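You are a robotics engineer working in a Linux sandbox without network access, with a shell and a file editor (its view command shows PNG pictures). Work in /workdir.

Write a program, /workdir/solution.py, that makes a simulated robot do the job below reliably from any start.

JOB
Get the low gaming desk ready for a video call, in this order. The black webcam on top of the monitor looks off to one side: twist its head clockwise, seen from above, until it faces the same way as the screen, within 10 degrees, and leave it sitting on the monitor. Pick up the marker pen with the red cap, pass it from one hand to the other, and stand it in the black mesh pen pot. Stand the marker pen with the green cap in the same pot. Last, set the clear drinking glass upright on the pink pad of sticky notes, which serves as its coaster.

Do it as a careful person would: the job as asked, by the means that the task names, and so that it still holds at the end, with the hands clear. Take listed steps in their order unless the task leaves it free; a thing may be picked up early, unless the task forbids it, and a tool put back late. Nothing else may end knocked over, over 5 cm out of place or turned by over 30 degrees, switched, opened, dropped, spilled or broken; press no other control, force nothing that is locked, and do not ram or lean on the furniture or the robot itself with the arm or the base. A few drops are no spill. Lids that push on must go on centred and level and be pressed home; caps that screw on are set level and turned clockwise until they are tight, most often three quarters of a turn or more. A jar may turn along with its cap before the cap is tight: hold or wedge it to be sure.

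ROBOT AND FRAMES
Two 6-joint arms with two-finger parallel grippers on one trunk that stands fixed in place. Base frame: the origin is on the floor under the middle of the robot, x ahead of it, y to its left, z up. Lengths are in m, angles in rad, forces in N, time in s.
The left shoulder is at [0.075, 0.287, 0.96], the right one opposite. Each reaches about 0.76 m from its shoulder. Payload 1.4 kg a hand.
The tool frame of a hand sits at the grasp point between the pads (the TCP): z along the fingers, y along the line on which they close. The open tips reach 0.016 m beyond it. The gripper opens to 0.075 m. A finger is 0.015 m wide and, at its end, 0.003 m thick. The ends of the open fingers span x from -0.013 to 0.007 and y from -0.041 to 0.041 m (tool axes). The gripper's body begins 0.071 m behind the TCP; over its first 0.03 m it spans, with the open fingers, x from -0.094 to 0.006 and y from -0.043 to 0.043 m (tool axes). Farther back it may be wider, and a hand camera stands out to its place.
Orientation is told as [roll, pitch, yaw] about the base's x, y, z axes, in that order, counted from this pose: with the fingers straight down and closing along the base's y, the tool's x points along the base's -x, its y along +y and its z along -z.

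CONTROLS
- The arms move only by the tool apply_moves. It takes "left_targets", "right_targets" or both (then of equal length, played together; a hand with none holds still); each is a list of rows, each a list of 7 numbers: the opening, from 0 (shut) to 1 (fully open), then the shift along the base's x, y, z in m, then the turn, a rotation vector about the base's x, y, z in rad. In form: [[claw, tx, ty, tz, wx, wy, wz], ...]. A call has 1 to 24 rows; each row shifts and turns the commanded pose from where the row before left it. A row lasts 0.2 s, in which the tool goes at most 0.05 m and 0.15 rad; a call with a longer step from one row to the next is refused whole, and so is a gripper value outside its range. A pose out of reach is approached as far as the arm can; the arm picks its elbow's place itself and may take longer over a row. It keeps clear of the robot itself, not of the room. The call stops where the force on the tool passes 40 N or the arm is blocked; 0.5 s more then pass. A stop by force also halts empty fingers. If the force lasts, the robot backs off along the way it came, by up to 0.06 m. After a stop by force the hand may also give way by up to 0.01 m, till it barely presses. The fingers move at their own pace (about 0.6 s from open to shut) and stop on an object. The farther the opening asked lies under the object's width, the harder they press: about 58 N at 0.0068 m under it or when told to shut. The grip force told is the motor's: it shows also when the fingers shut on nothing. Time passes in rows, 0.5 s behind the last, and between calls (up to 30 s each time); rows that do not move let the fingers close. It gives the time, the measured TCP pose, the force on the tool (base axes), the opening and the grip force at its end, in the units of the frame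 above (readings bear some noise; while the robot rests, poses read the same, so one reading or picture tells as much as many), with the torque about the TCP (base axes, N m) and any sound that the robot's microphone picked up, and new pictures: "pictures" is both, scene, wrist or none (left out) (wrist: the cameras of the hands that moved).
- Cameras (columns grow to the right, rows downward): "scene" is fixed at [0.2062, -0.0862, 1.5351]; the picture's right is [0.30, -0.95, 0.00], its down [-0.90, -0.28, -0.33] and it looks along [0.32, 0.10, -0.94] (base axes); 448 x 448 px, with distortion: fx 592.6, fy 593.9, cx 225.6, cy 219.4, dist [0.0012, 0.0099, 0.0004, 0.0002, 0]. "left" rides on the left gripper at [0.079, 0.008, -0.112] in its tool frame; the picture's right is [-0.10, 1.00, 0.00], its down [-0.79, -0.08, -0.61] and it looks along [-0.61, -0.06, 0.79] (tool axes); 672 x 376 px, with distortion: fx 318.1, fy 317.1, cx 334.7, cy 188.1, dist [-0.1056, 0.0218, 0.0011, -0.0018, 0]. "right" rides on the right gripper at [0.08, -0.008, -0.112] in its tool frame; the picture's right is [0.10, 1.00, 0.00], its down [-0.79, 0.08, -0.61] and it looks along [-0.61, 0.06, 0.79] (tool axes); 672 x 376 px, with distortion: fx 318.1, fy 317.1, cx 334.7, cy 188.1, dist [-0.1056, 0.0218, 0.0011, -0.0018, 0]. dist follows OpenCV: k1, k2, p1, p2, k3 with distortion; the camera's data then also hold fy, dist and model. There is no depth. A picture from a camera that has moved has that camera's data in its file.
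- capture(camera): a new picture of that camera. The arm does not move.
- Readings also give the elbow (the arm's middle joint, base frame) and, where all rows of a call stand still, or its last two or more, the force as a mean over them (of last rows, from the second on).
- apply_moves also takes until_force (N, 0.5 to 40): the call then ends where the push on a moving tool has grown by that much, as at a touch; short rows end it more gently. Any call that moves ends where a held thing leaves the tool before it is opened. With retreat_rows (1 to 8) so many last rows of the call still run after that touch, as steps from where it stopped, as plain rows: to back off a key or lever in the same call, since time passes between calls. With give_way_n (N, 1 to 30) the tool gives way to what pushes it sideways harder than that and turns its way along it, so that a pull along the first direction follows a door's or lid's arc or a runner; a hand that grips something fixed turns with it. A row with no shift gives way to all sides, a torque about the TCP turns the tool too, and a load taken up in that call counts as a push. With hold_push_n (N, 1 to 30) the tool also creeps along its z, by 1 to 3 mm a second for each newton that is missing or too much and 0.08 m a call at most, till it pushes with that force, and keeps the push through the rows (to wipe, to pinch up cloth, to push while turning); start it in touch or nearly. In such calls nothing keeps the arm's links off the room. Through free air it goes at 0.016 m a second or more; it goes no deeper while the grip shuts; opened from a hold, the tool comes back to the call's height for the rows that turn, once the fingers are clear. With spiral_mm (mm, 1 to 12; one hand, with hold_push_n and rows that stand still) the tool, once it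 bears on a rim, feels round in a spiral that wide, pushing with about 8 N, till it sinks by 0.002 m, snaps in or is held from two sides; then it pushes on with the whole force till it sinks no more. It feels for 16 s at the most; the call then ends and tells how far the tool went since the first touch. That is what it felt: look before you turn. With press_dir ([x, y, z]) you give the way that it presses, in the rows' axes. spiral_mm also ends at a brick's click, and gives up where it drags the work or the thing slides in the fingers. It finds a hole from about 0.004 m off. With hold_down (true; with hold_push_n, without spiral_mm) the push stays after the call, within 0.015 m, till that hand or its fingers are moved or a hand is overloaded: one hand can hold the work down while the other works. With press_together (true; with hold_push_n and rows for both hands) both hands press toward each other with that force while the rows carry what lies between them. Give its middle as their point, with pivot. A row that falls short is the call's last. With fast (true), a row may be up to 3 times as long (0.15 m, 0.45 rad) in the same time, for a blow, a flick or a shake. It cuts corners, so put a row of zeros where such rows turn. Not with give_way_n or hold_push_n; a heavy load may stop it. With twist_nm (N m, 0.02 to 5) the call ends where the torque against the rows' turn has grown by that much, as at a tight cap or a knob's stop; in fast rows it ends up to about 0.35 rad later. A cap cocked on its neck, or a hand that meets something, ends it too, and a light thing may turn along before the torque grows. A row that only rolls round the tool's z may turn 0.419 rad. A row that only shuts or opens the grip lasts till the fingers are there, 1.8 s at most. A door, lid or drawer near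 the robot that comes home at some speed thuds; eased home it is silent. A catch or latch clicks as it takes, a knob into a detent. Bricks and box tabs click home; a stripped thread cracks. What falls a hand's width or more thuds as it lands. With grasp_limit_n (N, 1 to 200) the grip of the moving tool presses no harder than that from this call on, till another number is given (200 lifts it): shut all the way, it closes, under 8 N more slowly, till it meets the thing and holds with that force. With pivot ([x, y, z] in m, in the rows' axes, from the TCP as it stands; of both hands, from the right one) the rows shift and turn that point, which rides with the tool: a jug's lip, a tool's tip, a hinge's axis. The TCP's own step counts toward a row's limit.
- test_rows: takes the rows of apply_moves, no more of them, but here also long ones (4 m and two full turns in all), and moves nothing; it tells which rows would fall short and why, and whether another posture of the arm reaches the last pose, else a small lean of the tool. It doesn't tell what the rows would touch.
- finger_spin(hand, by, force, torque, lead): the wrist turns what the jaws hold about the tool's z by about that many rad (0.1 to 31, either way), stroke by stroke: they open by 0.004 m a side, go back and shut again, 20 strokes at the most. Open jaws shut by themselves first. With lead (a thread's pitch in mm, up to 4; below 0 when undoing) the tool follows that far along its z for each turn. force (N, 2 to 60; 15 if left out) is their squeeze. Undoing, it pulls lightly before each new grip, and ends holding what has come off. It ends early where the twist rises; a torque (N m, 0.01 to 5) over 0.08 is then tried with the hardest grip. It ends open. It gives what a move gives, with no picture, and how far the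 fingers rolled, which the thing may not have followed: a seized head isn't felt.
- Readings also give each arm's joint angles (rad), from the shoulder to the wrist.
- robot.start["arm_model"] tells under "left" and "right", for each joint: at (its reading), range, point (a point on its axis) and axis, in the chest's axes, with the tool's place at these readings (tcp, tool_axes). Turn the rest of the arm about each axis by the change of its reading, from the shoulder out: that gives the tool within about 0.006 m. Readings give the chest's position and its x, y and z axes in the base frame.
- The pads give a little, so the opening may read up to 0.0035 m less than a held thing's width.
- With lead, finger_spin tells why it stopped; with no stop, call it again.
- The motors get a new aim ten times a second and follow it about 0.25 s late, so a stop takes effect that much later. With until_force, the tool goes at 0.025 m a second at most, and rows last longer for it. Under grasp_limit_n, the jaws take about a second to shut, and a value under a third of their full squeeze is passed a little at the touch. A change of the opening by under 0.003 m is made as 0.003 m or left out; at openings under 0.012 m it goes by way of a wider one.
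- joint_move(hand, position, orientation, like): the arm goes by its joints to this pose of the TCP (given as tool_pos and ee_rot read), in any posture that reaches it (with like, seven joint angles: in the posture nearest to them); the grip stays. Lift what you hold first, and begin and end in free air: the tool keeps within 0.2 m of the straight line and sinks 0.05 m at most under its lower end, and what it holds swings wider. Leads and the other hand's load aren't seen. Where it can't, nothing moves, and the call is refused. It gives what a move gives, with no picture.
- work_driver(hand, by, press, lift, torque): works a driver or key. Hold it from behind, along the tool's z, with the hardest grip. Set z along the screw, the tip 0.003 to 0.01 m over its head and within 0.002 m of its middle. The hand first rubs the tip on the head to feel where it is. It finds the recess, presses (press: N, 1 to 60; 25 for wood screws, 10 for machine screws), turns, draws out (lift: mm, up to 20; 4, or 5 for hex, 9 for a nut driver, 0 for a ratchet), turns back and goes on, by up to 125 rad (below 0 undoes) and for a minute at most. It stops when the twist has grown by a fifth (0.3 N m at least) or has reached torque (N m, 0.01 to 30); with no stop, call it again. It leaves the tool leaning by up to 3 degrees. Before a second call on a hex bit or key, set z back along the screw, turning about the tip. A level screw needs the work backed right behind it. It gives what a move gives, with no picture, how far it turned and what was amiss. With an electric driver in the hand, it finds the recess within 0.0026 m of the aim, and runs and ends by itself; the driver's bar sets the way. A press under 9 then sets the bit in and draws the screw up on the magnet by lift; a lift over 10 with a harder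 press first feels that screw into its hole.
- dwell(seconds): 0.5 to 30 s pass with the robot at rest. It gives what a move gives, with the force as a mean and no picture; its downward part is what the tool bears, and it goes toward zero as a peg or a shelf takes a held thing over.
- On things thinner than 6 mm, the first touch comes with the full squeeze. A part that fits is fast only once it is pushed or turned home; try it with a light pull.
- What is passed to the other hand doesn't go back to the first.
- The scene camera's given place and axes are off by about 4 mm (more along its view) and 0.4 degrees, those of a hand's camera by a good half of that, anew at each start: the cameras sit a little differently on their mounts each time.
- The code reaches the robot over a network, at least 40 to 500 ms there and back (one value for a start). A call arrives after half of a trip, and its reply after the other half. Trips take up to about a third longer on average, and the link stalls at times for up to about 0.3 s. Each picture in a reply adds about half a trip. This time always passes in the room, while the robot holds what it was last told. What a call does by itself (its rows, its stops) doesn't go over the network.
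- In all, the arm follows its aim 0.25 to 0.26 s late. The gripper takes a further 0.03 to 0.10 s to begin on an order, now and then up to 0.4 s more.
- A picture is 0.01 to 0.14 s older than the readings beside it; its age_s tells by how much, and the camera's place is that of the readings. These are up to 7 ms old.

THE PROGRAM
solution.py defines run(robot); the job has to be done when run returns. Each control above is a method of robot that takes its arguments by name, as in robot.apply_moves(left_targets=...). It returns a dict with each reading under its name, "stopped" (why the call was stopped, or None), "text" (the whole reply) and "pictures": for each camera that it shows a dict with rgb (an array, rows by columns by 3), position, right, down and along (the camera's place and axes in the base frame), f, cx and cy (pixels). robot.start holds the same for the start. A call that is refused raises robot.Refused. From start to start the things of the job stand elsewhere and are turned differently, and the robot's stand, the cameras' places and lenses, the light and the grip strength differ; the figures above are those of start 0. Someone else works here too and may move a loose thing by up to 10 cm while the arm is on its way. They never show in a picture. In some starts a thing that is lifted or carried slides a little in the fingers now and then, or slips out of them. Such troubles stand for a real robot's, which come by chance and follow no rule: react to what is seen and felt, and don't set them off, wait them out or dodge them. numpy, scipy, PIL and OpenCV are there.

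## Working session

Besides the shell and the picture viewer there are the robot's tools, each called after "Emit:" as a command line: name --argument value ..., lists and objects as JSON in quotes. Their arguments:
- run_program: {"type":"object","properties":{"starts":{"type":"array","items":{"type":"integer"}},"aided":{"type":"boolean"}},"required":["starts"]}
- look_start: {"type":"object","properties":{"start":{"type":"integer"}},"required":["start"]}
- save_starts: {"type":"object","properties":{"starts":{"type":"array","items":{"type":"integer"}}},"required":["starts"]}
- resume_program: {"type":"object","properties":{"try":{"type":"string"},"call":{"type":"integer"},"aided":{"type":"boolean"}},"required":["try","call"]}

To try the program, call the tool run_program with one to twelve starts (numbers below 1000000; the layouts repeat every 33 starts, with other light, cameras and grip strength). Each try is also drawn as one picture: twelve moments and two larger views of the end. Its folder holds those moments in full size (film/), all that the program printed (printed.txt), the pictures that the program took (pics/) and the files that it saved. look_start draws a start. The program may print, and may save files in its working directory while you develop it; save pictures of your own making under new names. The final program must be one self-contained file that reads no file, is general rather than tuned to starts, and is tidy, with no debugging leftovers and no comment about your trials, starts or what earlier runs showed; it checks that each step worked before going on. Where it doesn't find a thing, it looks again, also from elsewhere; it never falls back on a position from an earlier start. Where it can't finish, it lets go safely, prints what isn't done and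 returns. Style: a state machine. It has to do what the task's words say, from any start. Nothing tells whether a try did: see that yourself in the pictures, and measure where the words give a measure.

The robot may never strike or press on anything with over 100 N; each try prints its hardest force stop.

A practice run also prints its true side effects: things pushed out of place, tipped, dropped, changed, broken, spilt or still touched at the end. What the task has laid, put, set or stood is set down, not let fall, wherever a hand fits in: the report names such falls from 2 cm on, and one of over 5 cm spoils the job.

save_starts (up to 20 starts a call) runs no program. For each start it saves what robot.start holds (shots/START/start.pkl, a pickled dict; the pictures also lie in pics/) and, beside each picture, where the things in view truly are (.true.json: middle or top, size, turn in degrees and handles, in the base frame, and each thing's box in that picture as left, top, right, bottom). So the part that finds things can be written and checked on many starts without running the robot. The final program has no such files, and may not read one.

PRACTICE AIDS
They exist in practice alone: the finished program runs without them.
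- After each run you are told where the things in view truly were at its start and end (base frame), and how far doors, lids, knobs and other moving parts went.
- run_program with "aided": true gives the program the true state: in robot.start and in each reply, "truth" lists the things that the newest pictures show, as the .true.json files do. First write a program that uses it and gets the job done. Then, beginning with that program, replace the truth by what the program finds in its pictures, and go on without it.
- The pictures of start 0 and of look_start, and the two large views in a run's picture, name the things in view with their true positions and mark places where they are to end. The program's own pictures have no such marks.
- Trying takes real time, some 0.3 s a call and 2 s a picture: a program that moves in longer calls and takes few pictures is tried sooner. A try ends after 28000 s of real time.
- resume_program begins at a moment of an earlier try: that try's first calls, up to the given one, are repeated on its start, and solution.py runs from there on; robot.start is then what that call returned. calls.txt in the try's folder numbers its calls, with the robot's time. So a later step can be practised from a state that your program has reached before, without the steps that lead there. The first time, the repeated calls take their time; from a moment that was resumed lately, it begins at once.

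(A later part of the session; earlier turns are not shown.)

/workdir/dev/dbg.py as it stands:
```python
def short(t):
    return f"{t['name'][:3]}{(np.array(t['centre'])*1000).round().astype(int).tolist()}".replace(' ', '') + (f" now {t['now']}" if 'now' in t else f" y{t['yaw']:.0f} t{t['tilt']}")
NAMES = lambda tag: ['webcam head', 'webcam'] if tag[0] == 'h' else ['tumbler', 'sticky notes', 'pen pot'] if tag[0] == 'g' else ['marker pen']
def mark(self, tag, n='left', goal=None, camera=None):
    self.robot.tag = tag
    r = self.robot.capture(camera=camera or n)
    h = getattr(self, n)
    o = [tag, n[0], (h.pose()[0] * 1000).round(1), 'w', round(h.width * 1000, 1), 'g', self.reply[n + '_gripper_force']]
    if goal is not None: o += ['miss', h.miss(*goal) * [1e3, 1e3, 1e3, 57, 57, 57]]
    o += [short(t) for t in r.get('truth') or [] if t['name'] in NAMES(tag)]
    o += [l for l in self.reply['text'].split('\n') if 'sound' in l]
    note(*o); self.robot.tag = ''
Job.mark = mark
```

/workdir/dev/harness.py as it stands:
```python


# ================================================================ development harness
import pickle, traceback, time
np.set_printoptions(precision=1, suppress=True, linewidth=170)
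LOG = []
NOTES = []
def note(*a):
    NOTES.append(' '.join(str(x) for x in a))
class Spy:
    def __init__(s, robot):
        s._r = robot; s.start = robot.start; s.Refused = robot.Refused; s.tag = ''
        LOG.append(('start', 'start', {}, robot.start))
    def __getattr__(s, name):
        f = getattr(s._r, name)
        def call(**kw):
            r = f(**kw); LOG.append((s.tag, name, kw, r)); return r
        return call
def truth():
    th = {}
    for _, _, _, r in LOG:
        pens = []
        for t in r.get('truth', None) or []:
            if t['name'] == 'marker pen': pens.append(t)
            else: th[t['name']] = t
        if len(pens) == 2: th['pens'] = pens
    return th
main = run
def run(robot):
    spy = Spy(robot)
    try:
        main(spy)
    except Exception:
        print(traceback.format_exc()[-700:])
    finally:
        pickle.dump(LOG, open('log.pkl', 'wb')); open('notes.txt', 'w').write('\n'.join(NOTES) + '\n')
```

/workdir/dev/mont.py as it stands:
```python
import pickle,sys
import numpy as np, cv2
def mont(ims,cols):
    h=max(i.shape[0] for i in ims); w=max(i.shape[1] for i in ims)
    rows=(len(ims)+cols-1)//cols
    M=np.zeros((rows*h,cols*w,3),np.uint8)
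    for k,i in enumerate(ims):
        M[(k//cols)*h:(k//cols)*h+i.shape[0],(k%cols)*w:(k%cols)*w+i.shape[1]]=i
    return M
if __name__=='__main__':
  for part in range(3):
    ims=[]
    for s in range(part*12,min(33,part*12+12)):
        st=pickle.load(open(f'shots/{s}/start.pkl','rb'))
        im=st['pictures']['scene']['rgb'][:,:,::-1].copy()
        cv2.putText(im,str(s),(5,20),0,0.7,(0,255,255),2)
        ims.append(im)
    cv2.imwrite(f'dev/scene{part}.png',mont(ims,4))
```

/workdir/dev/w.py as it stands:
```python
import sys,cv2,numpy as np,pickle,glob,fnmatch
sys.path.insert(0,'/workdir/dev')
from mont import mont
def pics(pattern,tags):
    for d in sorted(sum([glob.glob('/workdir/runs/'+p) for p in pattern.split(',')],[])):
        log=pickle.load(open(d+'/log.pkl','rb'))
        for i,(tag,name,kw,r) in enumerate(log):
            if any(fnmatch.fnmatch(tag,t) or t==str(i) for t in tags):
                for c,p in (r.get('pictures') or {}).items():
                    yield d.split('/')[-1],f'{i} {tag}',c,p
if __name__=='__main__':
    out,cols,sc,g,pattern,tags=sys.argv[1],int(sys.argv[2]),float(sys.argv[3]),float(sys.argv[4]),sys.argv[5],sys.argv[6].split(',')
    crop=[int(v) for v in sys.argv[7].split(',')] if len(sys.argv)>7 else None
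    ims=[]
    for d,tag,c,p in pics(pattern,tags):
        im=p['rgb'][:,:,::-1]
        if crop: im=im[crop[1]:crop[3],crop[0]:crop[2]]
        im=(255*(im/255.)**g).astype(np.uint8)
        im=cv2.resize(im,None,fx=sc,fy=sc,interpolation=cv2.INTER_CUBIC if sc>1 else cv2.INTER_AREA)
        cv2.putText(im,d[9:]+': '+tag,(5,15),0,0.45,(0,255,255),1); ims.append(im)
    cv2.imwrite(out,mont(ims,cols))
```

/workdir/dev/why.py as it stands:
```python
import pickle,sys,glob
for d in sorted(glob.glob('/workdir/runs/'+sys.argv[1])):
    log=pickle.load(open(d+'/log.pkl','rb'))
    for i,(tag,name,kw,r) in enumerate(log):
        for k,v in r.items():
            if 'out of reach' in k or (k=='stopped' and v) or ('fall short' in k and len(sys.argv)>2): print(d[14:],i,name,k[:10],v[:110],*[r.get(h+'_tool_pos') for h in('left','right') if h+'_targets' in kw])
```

```bash
cd /workdir/dev; python3 why.py '014_start7'; python3 why.py '014_start7' 1 | awk '{$2="";print}' | sed 's/.*(row/(row/' | cut -c1-55| sort | uniq -c | sort -rn | head -5; grep -E '^(==|way|seek)' ../runs/014_start7/notes.txt | tail -n 14| cut -c1-100; sed -n '/== pick_glass/,$p' ../runs/014_start2/notes.txt | cut -c1-170; python3 w.py a.png 3 0.7 0.7 '014_start2' 'gat,ggrip,gup,trouble'
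```

```text
014_start7 759 apply_moves right hand row 12 (row 12: the arm would meet the other arm; short by 0.004 m and 0.017 rad) [0.3269, 0.0938, 0.648]
    569 (row 2: the arm would meet the robot's body; short by 0
      1 (row 1: the arm would meet the other arm; short by 0.00
      1 (row 12: the arm would meet the other arm; short by 0.0
way [-30.  11.  16.   6.] room 12.6
way [-30.  11.  16.   9.] room 11.3
== check_pen call 541
== find_pen call 546
seek pen [293.4  92.8 410.9] [ -0.6 -57.3  -1.8] 1.03
== pick_pen call 553
== pass_pen call 570
== stand_pen call 583
way [-30.  11.   8.  24.] room 0.5
way [-30.  11.   8.  24.] room 0.5
== check_pen call 746
== find_glass call 751
seek pad [ 275.2 -140.9  321.7] [-0.8] 0.51
== give_up call 763
== pick_glass call 196
plan left [ 0. 30.  0.] [378.2  59.3 400.2] [ 0. 30.  0.]
near [390.   94.9 400.2] 0.51
gat l [386.6 133.1 393.2] w 16.2 g 0.0 miss [-0.6 -0.7  0.  -0.1 -0.  -0.1] pen[395,-37,357] y178 t0 tum[405,90,354] y-90 t0 sti[405,-145,313] y-90 t0
ggrip l [388.1 133.  393.5] w 5.2 g 28.6 miss [-2.1 -0.6 -0.3  0.   0.2 -0.1] pen[395,-37,357] y178 t0 tum[404,90,355] y-92 t0 sti[405,-145,313] y-90 t0
gup l [374.3 138.6 401.7] w 5.2 g 27.8 miss [11.7 -6.2  6.6 -0.9 -1.5 -0.1] pen[395,-37,357] y178 t0 tum[388,99,361] y-92 t2 sti[405,-145,313] y-90 t0
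== set_glass call 280
ghover l [369.1 101.3 406. ] w 5.2 g 28.3 miss [ 5.1 -4.5  2.2 -1.  -1.1  0.2] pen[395,-37,357] y178 t0 tum[382,62,365] y-92 t2 sti[405,-145,313] y-90 t0
glow l [365.8 103.4 396. ] w 5.2 g 28.5 miss [ 8.4 -6.6  3.2 -1.6 -2.1 -0.1] pen[395,-37,357] y178 t0 tum[379,63,356] y-92 t3 sti[405,-145,313] y-90 t0
TROUBLE the left hand was stopped (stopped in row 6 (left hand): the force on the tool passed its limit at 40 N (the readings are from after the stop); the commanded pose
trouble l [368.4 102.8 396.9] w 5.2 g 29.0 mar[380,-35,378] y176 t70 mar[385,-52,378] y177 t68
trouble r [ 382.3 -109.6  660.7] w 74.5 g 0.1 mar[380,-35,378] y176 t70 mar[385,-52,378] y177 t68
trouble l [368.4 102.8 396.9] w 5.2 g 29.0 mar[380,-35,378] y176 t70 mar[385,-52,378] y177 t68
== give_up call 295
```

View /workdir/dev/a.png

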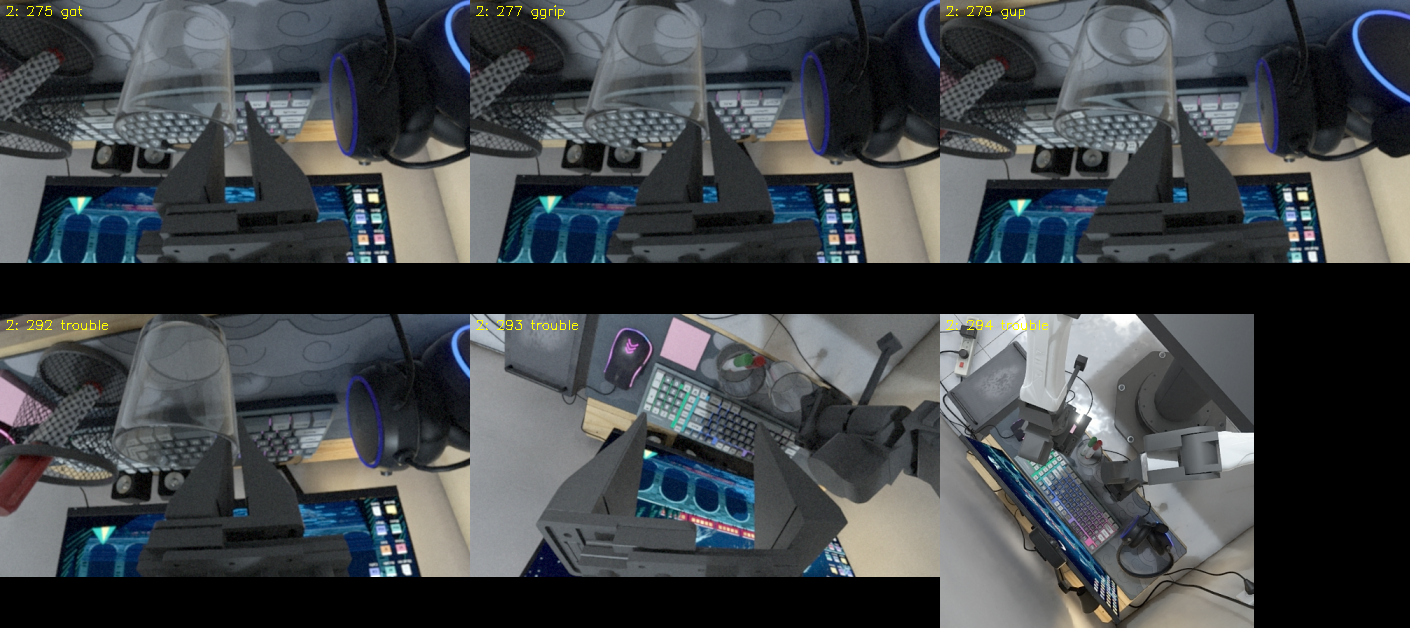

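```bash
cd /workdir/dev; wc -l src/*.py dbg.py; cat src/a_core.py
```

```text
  334 src/a_core.py
  260 src/b_find.py
  151 src/c_move.py
  508 src/d_job.py
   13 dbg.py
 1266 total
"""Gets a gaming desk ready for a video call: webcam, two marker pens, drinking glass.

The arms' readings are off by some degrees, so the hand cameras first survey the desk and the
arms are calibrated from those pictures. Each thing is then found by fitting its shape to fresh
pictures just before it is handled, and each step is checked before the next one begins.
Lengths are in m and angles in rad, unless a name or a comment says degrees.
"""
import itertools

import cv2
import numpy as np
from scipy.spatial.distance import cdist
from scipy.spatial.transform import Rotation

UP = np.array([0.0, 0.0, 1.0])
FINGERS_DOWN = np.diag([-1.0, 1.0, -1.0])
FULL_OPENING = 0.075
TIP_REACH = 0.016
DESK_GUESS = 0.31       # about how high a low desk is; the pictures tell it exactly


class Trouble(Exception):
    """A step did not go as planned."""


# ---------------------------------------------------------------- geometry

def norm(v):
    return np.linalg.norm(v, axis=-1)


def unit(v):
    v = np.asarray(v, float)
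    return v / np.maximum(norm(v), 1e-12)[..., None]


def turn(vector):
    return cv2.Rodrigues(np.asarray(vector, float))[0]


def turn_between(start, end):
    return Rotation.from_matrix(end @ start.T).as_rotvec()


def heading(angle):
    return np.stack([np.cos(angle), np.sin(angle), np.zeros_like(angle)], -1)


def attitude(yaw, tilt=0.0, side=0.0):
    """Tool axes, from degrees: fingers tilted forward and to their left, then turned about z."""
    return Rotation.from_euler('xyz', [side, -tilt, yaw], degrees=True).as_matrix() @ FINGERS_DOWN


# ---------------------------------------------------------------- arms and their cameras

class Arm:
    """An arm's kinematics, and what is known of the errors in its readings."""

    JOINTS = [0, 1, 3, 4, 5, 6]

    def __init__(self, name, start):
        model, chest = start['arm_model'][name], np.array(start['chest position'])
        self.name = name
        self.rest = np.array(model['at'])[self.JOINTS]
        self.stops = np.array(model['range'])[self.JOINTS].T
        self.low, self.high = self.stops.copy()
        self.low[2] = max(self.low[2], 0.35)    # a straighter elbow gains little reach and is hard to steer
        self.points = np.array(model['point'])[self.JOINTS] + chest
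        self.axes = unit(np.array(model['axis'])[self.JOINTS])
        self.rest_tcp = np.array(model['tcp']) + chest
        self.rest_axes = Rotation.from_matrix(np.array(model['tool_axes']).T).as_matrix()
        self.offsets = np.zeros(6)      # true minus read joint angles
        self.shift = np.zeros(3)        # true minus read place of the TCP, in tool axes
        self.mount = np.zeros(3)        # true minus told place of the camera on the hand
        self.slack = np.zeros(6)        # further turn and shift of the hand in its present posture

    def joints(self, reply):
        return np.array(reply[self.name + '_joint angles'])[self.JOINTS]

    def chain(self, angles):
        """TCP, tool axes, and each joint's point and axis at these joint angles."""
        rot, move, points, axes = np.eye(3), np.zeros(3), [], []
        for point, axis, angle in zip(self.points, self.axes, angles - self.rest):
            points.append(rot @ point + move)
            axes.append(rot @ axis)
            rot = rot @ turn(axis * angle)
            move = points[-1] - rot @ point
        return rot @ self.rest_tcp + move, rot @ self.rest_axes, np.array(points), np.array(axes)

    def true_pose(self, angles, slack=None):
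        slack = self.slack if slack is None else slack
        tcp, axes = self.chain(angles + self.offsets)[:2]
        return tcp + axes @ self.shift + slack[3:], turn(slack[:3]) @ axes

    def solve(self, tcp, axes, angles, margin=0.0):
        """Joint readings, near the given ones, that truly bring the tool to a pose; and the miss."""
        angles = angles.copy()
        for _ in range(60):
            at, at_axes = self.true_pose(angles)
            error = np.r_[tcp - at, 0.15 * turn_between(at_axes, axes)]
            points, joint_axes = self.chain(angles + self.offsets)[2:]
            rates = np.c_[np.cross(joint_axes, at - points), 0.15 * joint_axes].T
            push = error @ rates
            rates[:, ((angles >= self.high - margin) & (push > 0)) | ((angles <= self.low + margin) & (push < 0))] = 0
            step = np.linalg.solve(rates.T @ rates + 1e-4 * np.eye(6), error @ rates)
            if np.abs(step).max() < 1e-5:
                break
            angles = np.clip(angles + step * min(1.0, 0.3 / np.abs(step).max()), self.low + margin, self.high - margin)
        return angles, norm(error)


class View:
    """A picture of a hand camera, with the place from which it was truly taken."""

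    def __init__(self, arm, reply):
        picture = reply['pictures'][arm.name]
        self.arm, self.rgb = arm, picture['rgb']
        self.angles, self.width = arm.joints(reply), reply[arm.name + '_width']
        self.lens = np.array([[picture['f'], 0, picture['cx']], [0, picture['fy'], picture['cy']], [0, 0, 1]])
        self.distortion = np.array(picture['dist'], float)
        tcp, tool = arm.chain(self.angles)[:2]
        axes = Rotation.from_matrix(np.array([picture[key] for key in ('right', 'down', 'along')]).T).as_matrix()
        self.seat, self.seat_axes = tool.T @ (np.array(picture['position']) - tcp), tool.T @ axes
        self.slack = np.zeros(6)
        self.update()
        self.clear = self.beside_fingers()
        self.maps = {}

    def update(self):
        self.tcp, self.tool = self.arm.true_pose(self.angles, self.slack)
        self.place = self.tcp + self.tool @ (self.seat + self.arm.mount)
        self.axes = self.tool @ self.seat_axes

    def project(self, points):
        """Pixels of points in the base frame; far outside the picture where they cannot show."""
        c = (points - self.place) @ self.axes
        ahead = (np.abs(c[..., 0]) < 1.6 * c[..., 2]) & (np.abs(c[..., 1]) < 1.6 * c[..., 2])
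        depth = np.where(ahead, c[..., 2], 1.0)
        x, y = c[..., 0] / depth, c[..., 1] / depth
        k1, k2, p1, p2 = self.distortion[:4]
        r = x * x + y * y
        radial = 1 + r * (k1 + k2 * r)
        u = self.lens[0, 0] * (x * radial + 2 * p1 * x * y + p2 * (r + 2 * x * x)) + self.lens[0, 2]
        v = self.lens[1, 1] * (y * radial + 2 * p2 * x * y + p1 * (r + 2 * y * y)) + self.lens[1, 2]
        return np.where(ahead[..., None], np.stack([u, v], -1), -999.0)

    def rays(self, pixels):
        """Unit directions of pixels, in the camera's axes."""
        flat = cv2.undistortPointsIter(np.asarray(pixels, float).reshape(-1, 1, 2), self.lens, self.distortion,
                                       None, None, (cv2.TERM_CRITERIA_COUNT, 20, 0))[:, 0]
        return unit(np.c_[flat, np.ones(len(flat))])

    def on_level(self, pixels, height):
        rays = self.rays(pixels) @ self.axes.T
        return self.place + rays * (height - self.place[2]) / rays[:, 2:]

    def beside_fingers(self):
        """1 where the picture shows the room, 0 where it shows the hand itself."""
        clear = np.ones(self.rgb.shape[:2], np.float32)
        clear[int(self.lens[1, 2]) + 90:] = 0
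        outline = np.array([[0.009, -0.001, 0.018], [0.009, 0.005, 0.018], [-0.011, -0.001, 0.018],
                            [0.009, 0.039, -0.062], [-0.045, -0.001, -0.05], [0.009, 0.027, -0.03]])
        for side in (-1, 1):
            corners = (outline + [0, self.width / 2, 0]) * [1, side, 1]
            pixels = np.round(self.project(self.tcp + corners @ self.tool.T)).astype(np.int32)
            cv2.fillConvexPoly(clear, cv2.convexHull(pixels), 0)
        return clear

    def map(self, kind):
        """The picture as the function `kind` sees it, blank where the hand is."""
        if kind not in self.maps:
            values = kind(self.rgb.astype(np.float32) / 255).astype(np.float32)
            self.maps[kind] = values * (self.clear if values.ndim == 2 else self.clear[..., None])
        return self.maps[kind]

    def sample(self, image, pixels):
        grid = pixels.reshape(-1, pixels.shape[-2], 2).astype(np.float32)
        values = np.concatenate([cv2.remap(image, grid[i:i + 30000], None, cv2.INTER_LINEAR)
                                 for i in range(0, len(grid), 30000)])
        return values.reshape(pixels.shape[:-1] + image.shape[2:])


def camera_mount(view):
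    """How far a camera sits from its told place on the hand, from the open fingers before a plain wall."""
    grey = cv2.GaussianBlur(view.rgb.mean(2).astype(np.float32), (0, 0), 0.7)
    true_tips = np.array([[0.0058, side * (view.width / 2 + 0.0002), TIP_REACH] for side in (-1, 1)])
    seen_tips = []
    for side, pixel in zip((-1, 1), view.project(view.tcp + true_tips @ view.tool.T)):
        corner = pixel.astype(int) - [20, 16]
        patch = cv2.resize(grey[corner[1]:corner[1] + 56, corner[0]:corner[0] + 40], None, fx=4, fy=4,
                           interpolation=cv2.INTER_CUBIC)
        dark, light = np.percentile(patch, [5, 70])
        labels, sizes = cv2.connectedComponentsWithStats((patch < (dark + light) / 2).astype(np.uint8))[1:3]
        if len(sizes) != 2 or light < 1.3 * dark:
            return None
        rows, columns = np.nonzero(labels)
        top = rows.min()
        if not 8 < top < 130:
            return None
        inner = np.mean([side * (side * columns[rows == top + k]).min() - side / 2 for k in range(32, 64, 4)])
        pixels = (np.array([[columns[rows < top + 4].mean(), top], [inner, top + 46]]) + 0.5) / 4 - 0.5 + corner
        rays = view.rays(pixels) @ view.seat_axes.T
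        apex, edge = view.seat + rays * (TIP_REACH - view.seat[2]) / rays[:, 2:]
        seen_tips.append([apex[0], edge[1], TIP_REACH])
    seen_tips = np.array(seen_tips)
    scale = np.ptp(true_tips[:, 1]) / np.ptp(seen_tips[:, 1])
    mount = true_tips.mean(0) - scale * (seen_tips.mean(0) - view.seat) - view.seat
    return mount if norm(mount) < 0.012 and np.ptp(seen_tips[:, 0]) < 0.0015 else None


class Calibration:
    """Finds the errors of both arms by making rays to the same marks on the screen and the desk meet."""

    ARM_SPREAD = np.r_[np.radians([0.6, 0.6, 0.7, 2.0, 1.5, 2.5]), [0.003] * 3]
    SLACK_SPREAD = np.r_[[0.003] * 3, [0.0013] * 3]
    RAY_NOISE = 0.002
    ANCHORS = 16

    def __init__(self, arms):
        self.arms, self.views, self.marks, self.pairs = arms, [], [], []
        down, y = np.meshgrid(np.arange(0, 0.42, 0.001), np.arange(-0.42, 0.4, 0.001), indexing='ij')
        self.planes = [np.stack([np.full_like(y, 0.555), y, 0.77 - down], -1),
                       np.stack([0.64 - down, y, np.full_like(y, 0.33)], -1)]

    @staticmethod
    def find_marks(view, plane):
        """Marks in the picture laid flat on a plane: their places there, their looks and their rays."""
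        pixels = view.project(plane).astype(np.float32)
        flat = cv2.remap((255 * (view.rgb.mean(2) / 255) ** 0.7).astype(np.uint8), pixels, None, cv2.INTER_CUBIC)
        mask = cv2.erode((view.sample(view.clear, pixels) > 0.99).astype(np.uint8), np.ones((9, 9), np.uint8))
        sift = cv2.SIFT_create(contrastThreshold=0.025)
        spots = {spot.pt: spot for spot in sift.detect(flat, mask) if spot.size > 2.5}
        spots = sorted(spots.values(), key=lambda spot: -spot.response)[:700]
        if len(spots) < 20:
            return None
        for spot in spots:
            spot.angle = 0
        spots, looks = sift.compute(flat, spots)
        places = np.float32([spot.pt for spot in spots])
        rays = view.rays(cv2.remap(pixels, places[None], None, cv2.INTER_LINEAR)[0])
        return places, np.sqrt(looks / looks.sum(1, keepdims=True)), rays

    @staticmethod
    def match(first, second):
        """The rays, in each of two pictures, to the marks that they share on a plane."""
        if first is None or second is None:
            return None
        unlike = 1 - first[1] @ second[1].T + (norm(first[0][:, None] - second[0]) > 150)
        best, runner_up = np.partition(unlike, 1, axis=1)[:, :2].T
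        i = np.nonzero(best < 0.7 * runner_up)[0]
        j = unlike[i].argmin(1)
        if len(i) < 15:
            return None
        agree = cv2.findHomography(first[0][i], second[0][j], cv2.RANSAC, 2.0)[1][:, 0] > 0
        if agree.sum() < 15:
            return None
        stride = agree.sum() // 80 + 1
        return first[2][i[agree][::stride]], second[2][j[agree][::stride]]

    def add(self, view):
        """Ties a picture to the first ones; tells by how many marks."""
        marks, tied = [self.find_marks(view, plane) for plane in self.planes], 0
        for index, other in enumerate(self.marks[:self.ANCHORS]):
            shared = [rays for rays in map(self.match, other, marks) if rays]
            if shared and norm(self.views[index].place - view.place) > 0.03:
                self.pairs.append((index, len(self.views), *map(np.vstack, zip(*shared))))
                tied += len(self.pairs[-1][2])
        self.views.append(view)
        self.marks.append(marks)
        return tied

    def solve(self, rounds, tolerance):
        """Gauss-Newton rounds, with a tolerance for wrong matches that shrinks; tells the typical gap."""
        count = len(self.views)
        spread = np.r_[np.tile(self.ARM_SPREAD, 2), np.tile(self.SLACK_SPREAD, count)]
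        gaps = [[np.inf]]
        for k in range(rounds if self.pairs else 0):
            limit = max(self.RAY_NOISE, tolerance * 0.65 ** k)
            stiffness, pull, gaps = np.zeros((6 * count, 6 * count)), np.zeros(6 * count), []
            for i, j, rays_i, rays_j in self.pairs:
                a, b = rays_i @ self.views[i].axes.T, rays_j @ self.views[j].axes.T
                line = self.views[j].place - self.views[i].place
                along, normal = unit(line), np.cross(a, b)
                across_a, across_b = np.cross(along, a), np.cross(b, along)
                scale = np.hypot(norm(across_a), norm(across_b))[:, None]
                gap = normal @ along / scale[:, 0]
                slide = (normal - np.outer(normal @ along, along)) / norm(line)
                rates = np.c_[np.cross(a, across_b), -slide, np.cross(b, across_a), slide] / scale
                weighted = rates.T / (1 + (gap / limit) ** 2) ** 2 / max(limit, 2 * self.RAY_NOISE) ** 2
                rows = np.r_[6 * i:6 * i + 6, 6 * j:6 * j + 6]
                stiffness[np.ix_(rows, rows)] += weighted @ rates
                pull[rows] += weighted @ gap
                gaps.append(np.abs(gap))
            links = np.vstack([self.camera_rates(i) for i in range(count)])
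            errors = np.concatenate([np.r_[arm.offsets, arm.shift] for arm in self.arms] + [v.slack for v in self.views])
            errors -= np.linalg.solve(links.T @ stiffness @ links + np.diag(spread ** -2),
                                      links.T @ pull + errors / spread ** 2)
            for arm, values in zip(self.arms, errors[:18].reshape(2, 9)):
                arm.offsets, arm.shift = values[:6], values[6:]
            for view, values in zip(self.views, errors[18:].reshape(-1, 6)):
                view.slack = values
                view.update()
        return np.median(np.concatenate(gaps))

    def camera_rates(self, index):
        """How a picture's camera turns and shifts with each of the unknown errors."""
        view = self.views[index]
        points, axes = view.arm.chain(view.angles + view.arm.offsets)[2:]
        rates = np.zeros((6, 18 + 6 * len(self.views)))
        arm, own = 9 * self.arms.index(view.arm), 18 + 6 * index
        rates[:, arm:arm + 6] = np.c_[axes, np.cross(axes, view.place - points)].T
        rates[3:, arm + 6:arm + 9] = view.tool
        rates[:, own:own + 6] = np.eye(6)
        rates[3:, own:own + 3] = np.cross(np.eye(3), view.place - view.tcp).T
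        return rates

    def screen(self):
        """A point of the screen and the yaw of the way to its back, from where the rays meet."""
        points = []
        for i, j, rays_i, rays_j in self.pairs:
            a, b = rays_i @ self.views[i].axes.T, rays_j @ self.views[j].axes.T
            normal = np.cross(a, b)
            reach = np.sum(np.cross(self.views[j].place - self.views[i].place, b) * normal, 1) / norm(normal) ** 2
            points.append((self.views[i].place + reach[:, None] * a)[norm(normal) > 0.25])
        points = np.vstack(points)
        points = points[points[:, 2] > DESK_GUESS + 0.12]
        if len(points) < 100:
            raise Trouble('the screen was not found')
        middle, fit = np.median(points, 0), np.zeros(3)
        terms, depths = np.c_[np.ones(len(points)), (points - middle)[:, 1:]], points[:, 0] - middle[0]
        for limit in (0.05, 0.02, 0.01, 0.005, 0.003):
            near = np.abs(terms @ fit - depths) < limit
            fit = np.linalg.lstsq(terms[near], depths[near], rcond=None)[0]
        return middle + [fit[0], 0, 0], -np.arctan(fit[1])
```

```bash
cd /workdir/dev; cat src/c_move.py; cat dbg.py; cat build.sh
```

```text
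# ---------------------------------------------------------------- room to move
# Bodies are sets of balls: rows of x, y, z and radius.

def balls(points, radius):
    return np.c_[points, np.broadcast_to(radius, len(points))]


def hand_balls(tcp, axes, opening):
    finger = [(x, side * (opening / 2 + radius), z, radius) for side in (-1, 1)
              for z, radius, back in ((0.014, 0.002, -0.008), (0.003, 0.0025, -0.009), (-0.012, 0.006, -0.012),
                                      (-0.03, 0.012, -0.018), (-0.055, 0.018, -0.03)) for x in (0.006 - radius, back)]
    body = np.array(finger + [(-0.044, 0, -0.11, 0.05), (-0.044, 0, -0.17, 0.05), (0.08, 0, -0.12, 0.025)])
    return balls(tcp + body[:, :3] @ axes.T, body[:, 3])


def pen_balls(pen):
    return balls(pen[:3] + np.linspace(-0.059, 0.059, 20)[:, None] * pen[3:], PEN_RADIUS + 0.0005)


def vessel_balls(rim, depths=(0, 0.03, 0.06, 0.085)):
    ring = rim[:3] + GLASS_RADIUS * heading(np.arange(48) * np.pi / 24)
    return balls(np.vstack([ring - depth * UP for depth in depths]), 0.002)


def gap(first, second):
    return np.min(cdist(first[:, :3], second[:, :3]) - first[:, 3:] - second[:, 3])


# ---------------------------------------------------------------- moving

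BRISK, CALM, SLOW = (0.03, 0.1), (0.012, 0.07), (0.004, 0.035)      # shift and turn in a row


def backed(pose, distance, rise=0.0):
    """A pose that lies back along the fingers from another, and higher."""
    return pose[0] - distance * pose[1][:, 2] + rise * UP, pose[1]


def waypoints(poses, pace):
    """The poses, one a row, of a way through the given ones that eases in and out."""
    legs = np.array([np.r_[b[0] - a[0], turn_between(a[1], b[1])] for a, b in zip(poses, poses[1:])])
    marks = np.r_[0, np.cumsum(np.maximum(norm(legs[:, :3]) / pace[0], norm(legs[:, 3:]) / pace[1]) + 1e-9)]
    count = int(np.ceil(marks[-1])) + 2
    speeds = np.minimum(np.minimum(np.arange(count), np.arange(count)[::-1]) + 1, 3)
    for mark in np.cumsum(speeds) / speeds.sum() * marks[-1]:
        leg = min(np.searchsorted(marks, mark), len(legs)) - 1
        step = legs[leg] * (mark - marks[leg]) / (marks[leg + 1] - marks[leg])
        yield poses[leg][0] + step[:3], turn(step[3:]) @ poses[leg][1]


class Hand:
    """Moves one arm to true poses and takes its pictures.

    Friction holds each joint back behind its command, so the command leads by as much, whichever
    way the joint turns; how much that is, is learnt from where the joints come to rest.
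    """

    USUAL_LEAD = np.array([0.004, 0.011, 0.008, 0.007, 0.007, 0.005])

    def __init__(self, name, job):
        self.name, self.job = name, job
        self.arm = Arm(name, job.robot.start)
        self.opening = float(np.clip(self.width, 0, FULL_OPENING))
        self.command = self.angles
        self.lead_down, self.lead_up = -self.USUAL_LEAD, self.USUAL_LEAD

    @property
    def width(self):
        return self.job.reply[self.name + '_width']

    @property
    def angles(self):
        return self.arm.joints(self.job.reply)

    def pose(self):
        return self.arm.true_pose(self.angles)

    def miss(self, tcp, axes):
        at, at_axes = self.pose()
        return np.r_[tcp - at, turn_between(at_axes, axes)]

    def reaches(self, tcp, axes, margin=0.025):
        return self.arm.solve(tcp, axes, self.arm.rest, margin)[1] < 0.0005

    def can_follow(self, *poses, margin=0.025):
        """Whether the arm can pass through poses from here, with a little room to spare toward the robot's body."""
        if not all(self.reaches(*pose, margin) for pose in poses[::-1]):
            return False
        aims = [self.arm.chain(self.arm.solve(tcp - [0.006, 0, 0], axes, self.arm.rest, 0.02)[0])[:2] for tcp, axes in poses]
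        rows = [[1.0, *(aim[0] - last[0]), *turn_between(last[1], aim[1])]
                for last, aim in zip([self.arm.chain(self.command), *aims], aims)]
        return 'would fall short' not in self.job.robot.test_rows(**{self.name + '_targets': rows})['text']

    def send(self, rows, **options):
        """Plays rows; a call that ends early is trouble."""
        for part in np.array_split(np.array(rows), (len(rows) + 23) // 24):
            reply = self.job.reply = self.job.robot.apply_moves(**{self.name + '_targets': part.tolist()}, **options)
            cause = reply['stopped'] or next((key for key in reply if 'out of reach' in key), None)
            if cause:
                self.command = self.angles
                raise Trouble(f'the {self.name} hand was stopped ({cause})')

    def move(self, *goals, pace=BRISK, free=True):
        """Takes the TCP through poses; `free` says that it presses on nothing."""
        angles, rows = self.angles, []
        lead, aim = self.command - angles, self.arm.chain(self.command)[:2]
        for pose in waypoints([self.pose(), *goals], pace):
            before, angles = angles, self.arm.solve(*pose, angles, 0.004)[0]
            lead = np.clip(lead + 8 * (angles - before), self.lead_down, self.lead_up)
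            self.command = np.clip(angles + lead, self.arm.stops[0] + 0.001, self.arm.stops[1] - 0.001)
            last, aim = aim, self.arm.chain(self.command)[:2]
            step = np.r_[aim[0] - last[0], turn_between(last[1], aim[1])]
            parts = int(max(norm(step[:3]) / 0.048, norm(step[3:]) / 0.145)) + 1
            rows += [[self.opening / FULL_OPENING, *(step / parts)]] * parts
        self.send(rows)
        if free:
            short, usual = 0.6 * (angles - self.angles), self.USUAL_LEAD
            self.lead_up = np.clip(self.lead_up + short * (lead >= self.lead_up), 0.2 * usual, 2.2 * usual)
            self.lead_down = np.clip(self.lead_down + short * (lead <= self.lead_down), -2.2 * usual, -0.2 * usual)

    def settle(self, pose, tolerance=0.001, tries=5):
        """Moves to a pose close by, and works off what it then still misses."""
        for _ in range(tries):
            miss = self.miss(*pose)
            if norm(miss[:3]) < tolerance and norm(miss[3:]) < 15 * tolerance:
                break
            self.move(pose, pace=SLOW)

    def creep(self, pose, distance, steps):
        """Comes along the fingers to a pose in steps, each of which mends the miss of the one before."""
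        for left in np.linspace(distance, 0, steps + 1)[1:]:
            self.move(backed(pose, left), pace=SLOW)

    def grip(self, opening, force=None):
        """Sets the jaws' opening, with a limit to their squeeze, and waits till they are there."""
        self.opening = float(np.clip(opening, 0, FULL_OPENING))
        self.send([[self.opening / FULL_OPENING, 0, 0, 0, 0, 0, 0]] * 3, **({'grasp_limit_n': force} if force else {}))

    def picture(self):
        return View(self.arm, {**self.job.reply, **self.job.robot.capture(camera=self.name)})

    def look(self):
        """A picture that is tied to the earlier ones, which also tells where the hand truly is."""
        view = self.picture()
        self.job.calibration.add(view)
        self.job.calibration.solve(6, 0.012)
        view.update()
        self.arm.slack = view.slack
        return view
def short(t):
    return f"{t['name'][:3]}{(np.array(t['centre'])*1000).round().astype(int).tolist()}".replace(' ', '') + (f" now {t['now']}" if 'now' in t else f" y{t['yaw']:.0f} t{t['tilt']}")
NAMES = lambda tag: ['webcam head', 'webcam'] if tag[0] == 'h' else ['tumbler', 'sticky notes', 'pen pot'] if tag[0] == 'g' else ['marker pen']
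def mark(self, tag, n='left', goal=None, camera=None):
    self.robot.tag = tag
    r = self.robot.capture(camera=camera or n)
    h = getattr(self, n)
    o = [tag, n[0], (h.pose()[0] * 1000).round(1), 'w', round(h.width * 1000, 1), 'g', self.reply[n + '_gripper_force']]
    if goal is not None: o += ['miss', h.miss(*goal) * [1e3, 1e3, 1e3, 57, 57, 57]]
    o += [short(t) for t in r.get('truth') or [] if t['name'] in NAMES(tag)]
    o += [l for l in self.reply['text'].split('\n') if 'sound' in l]
    note(*o); self.robot.tag = ''
Job.mark = mark
#!/bin/bash
# usage: build.sh [experiment files...]   (no args: the final program)
cd /workdir/dev
if [ $# -eq 0 ]; then cat src/*.py | grep -v '#dbg$' > ../solution.py; else cat src/*.py harness.py "$@" > ../solution.py; fi
python3 -m py_compile ../solution.py && rm -rf ../__pycache__
```

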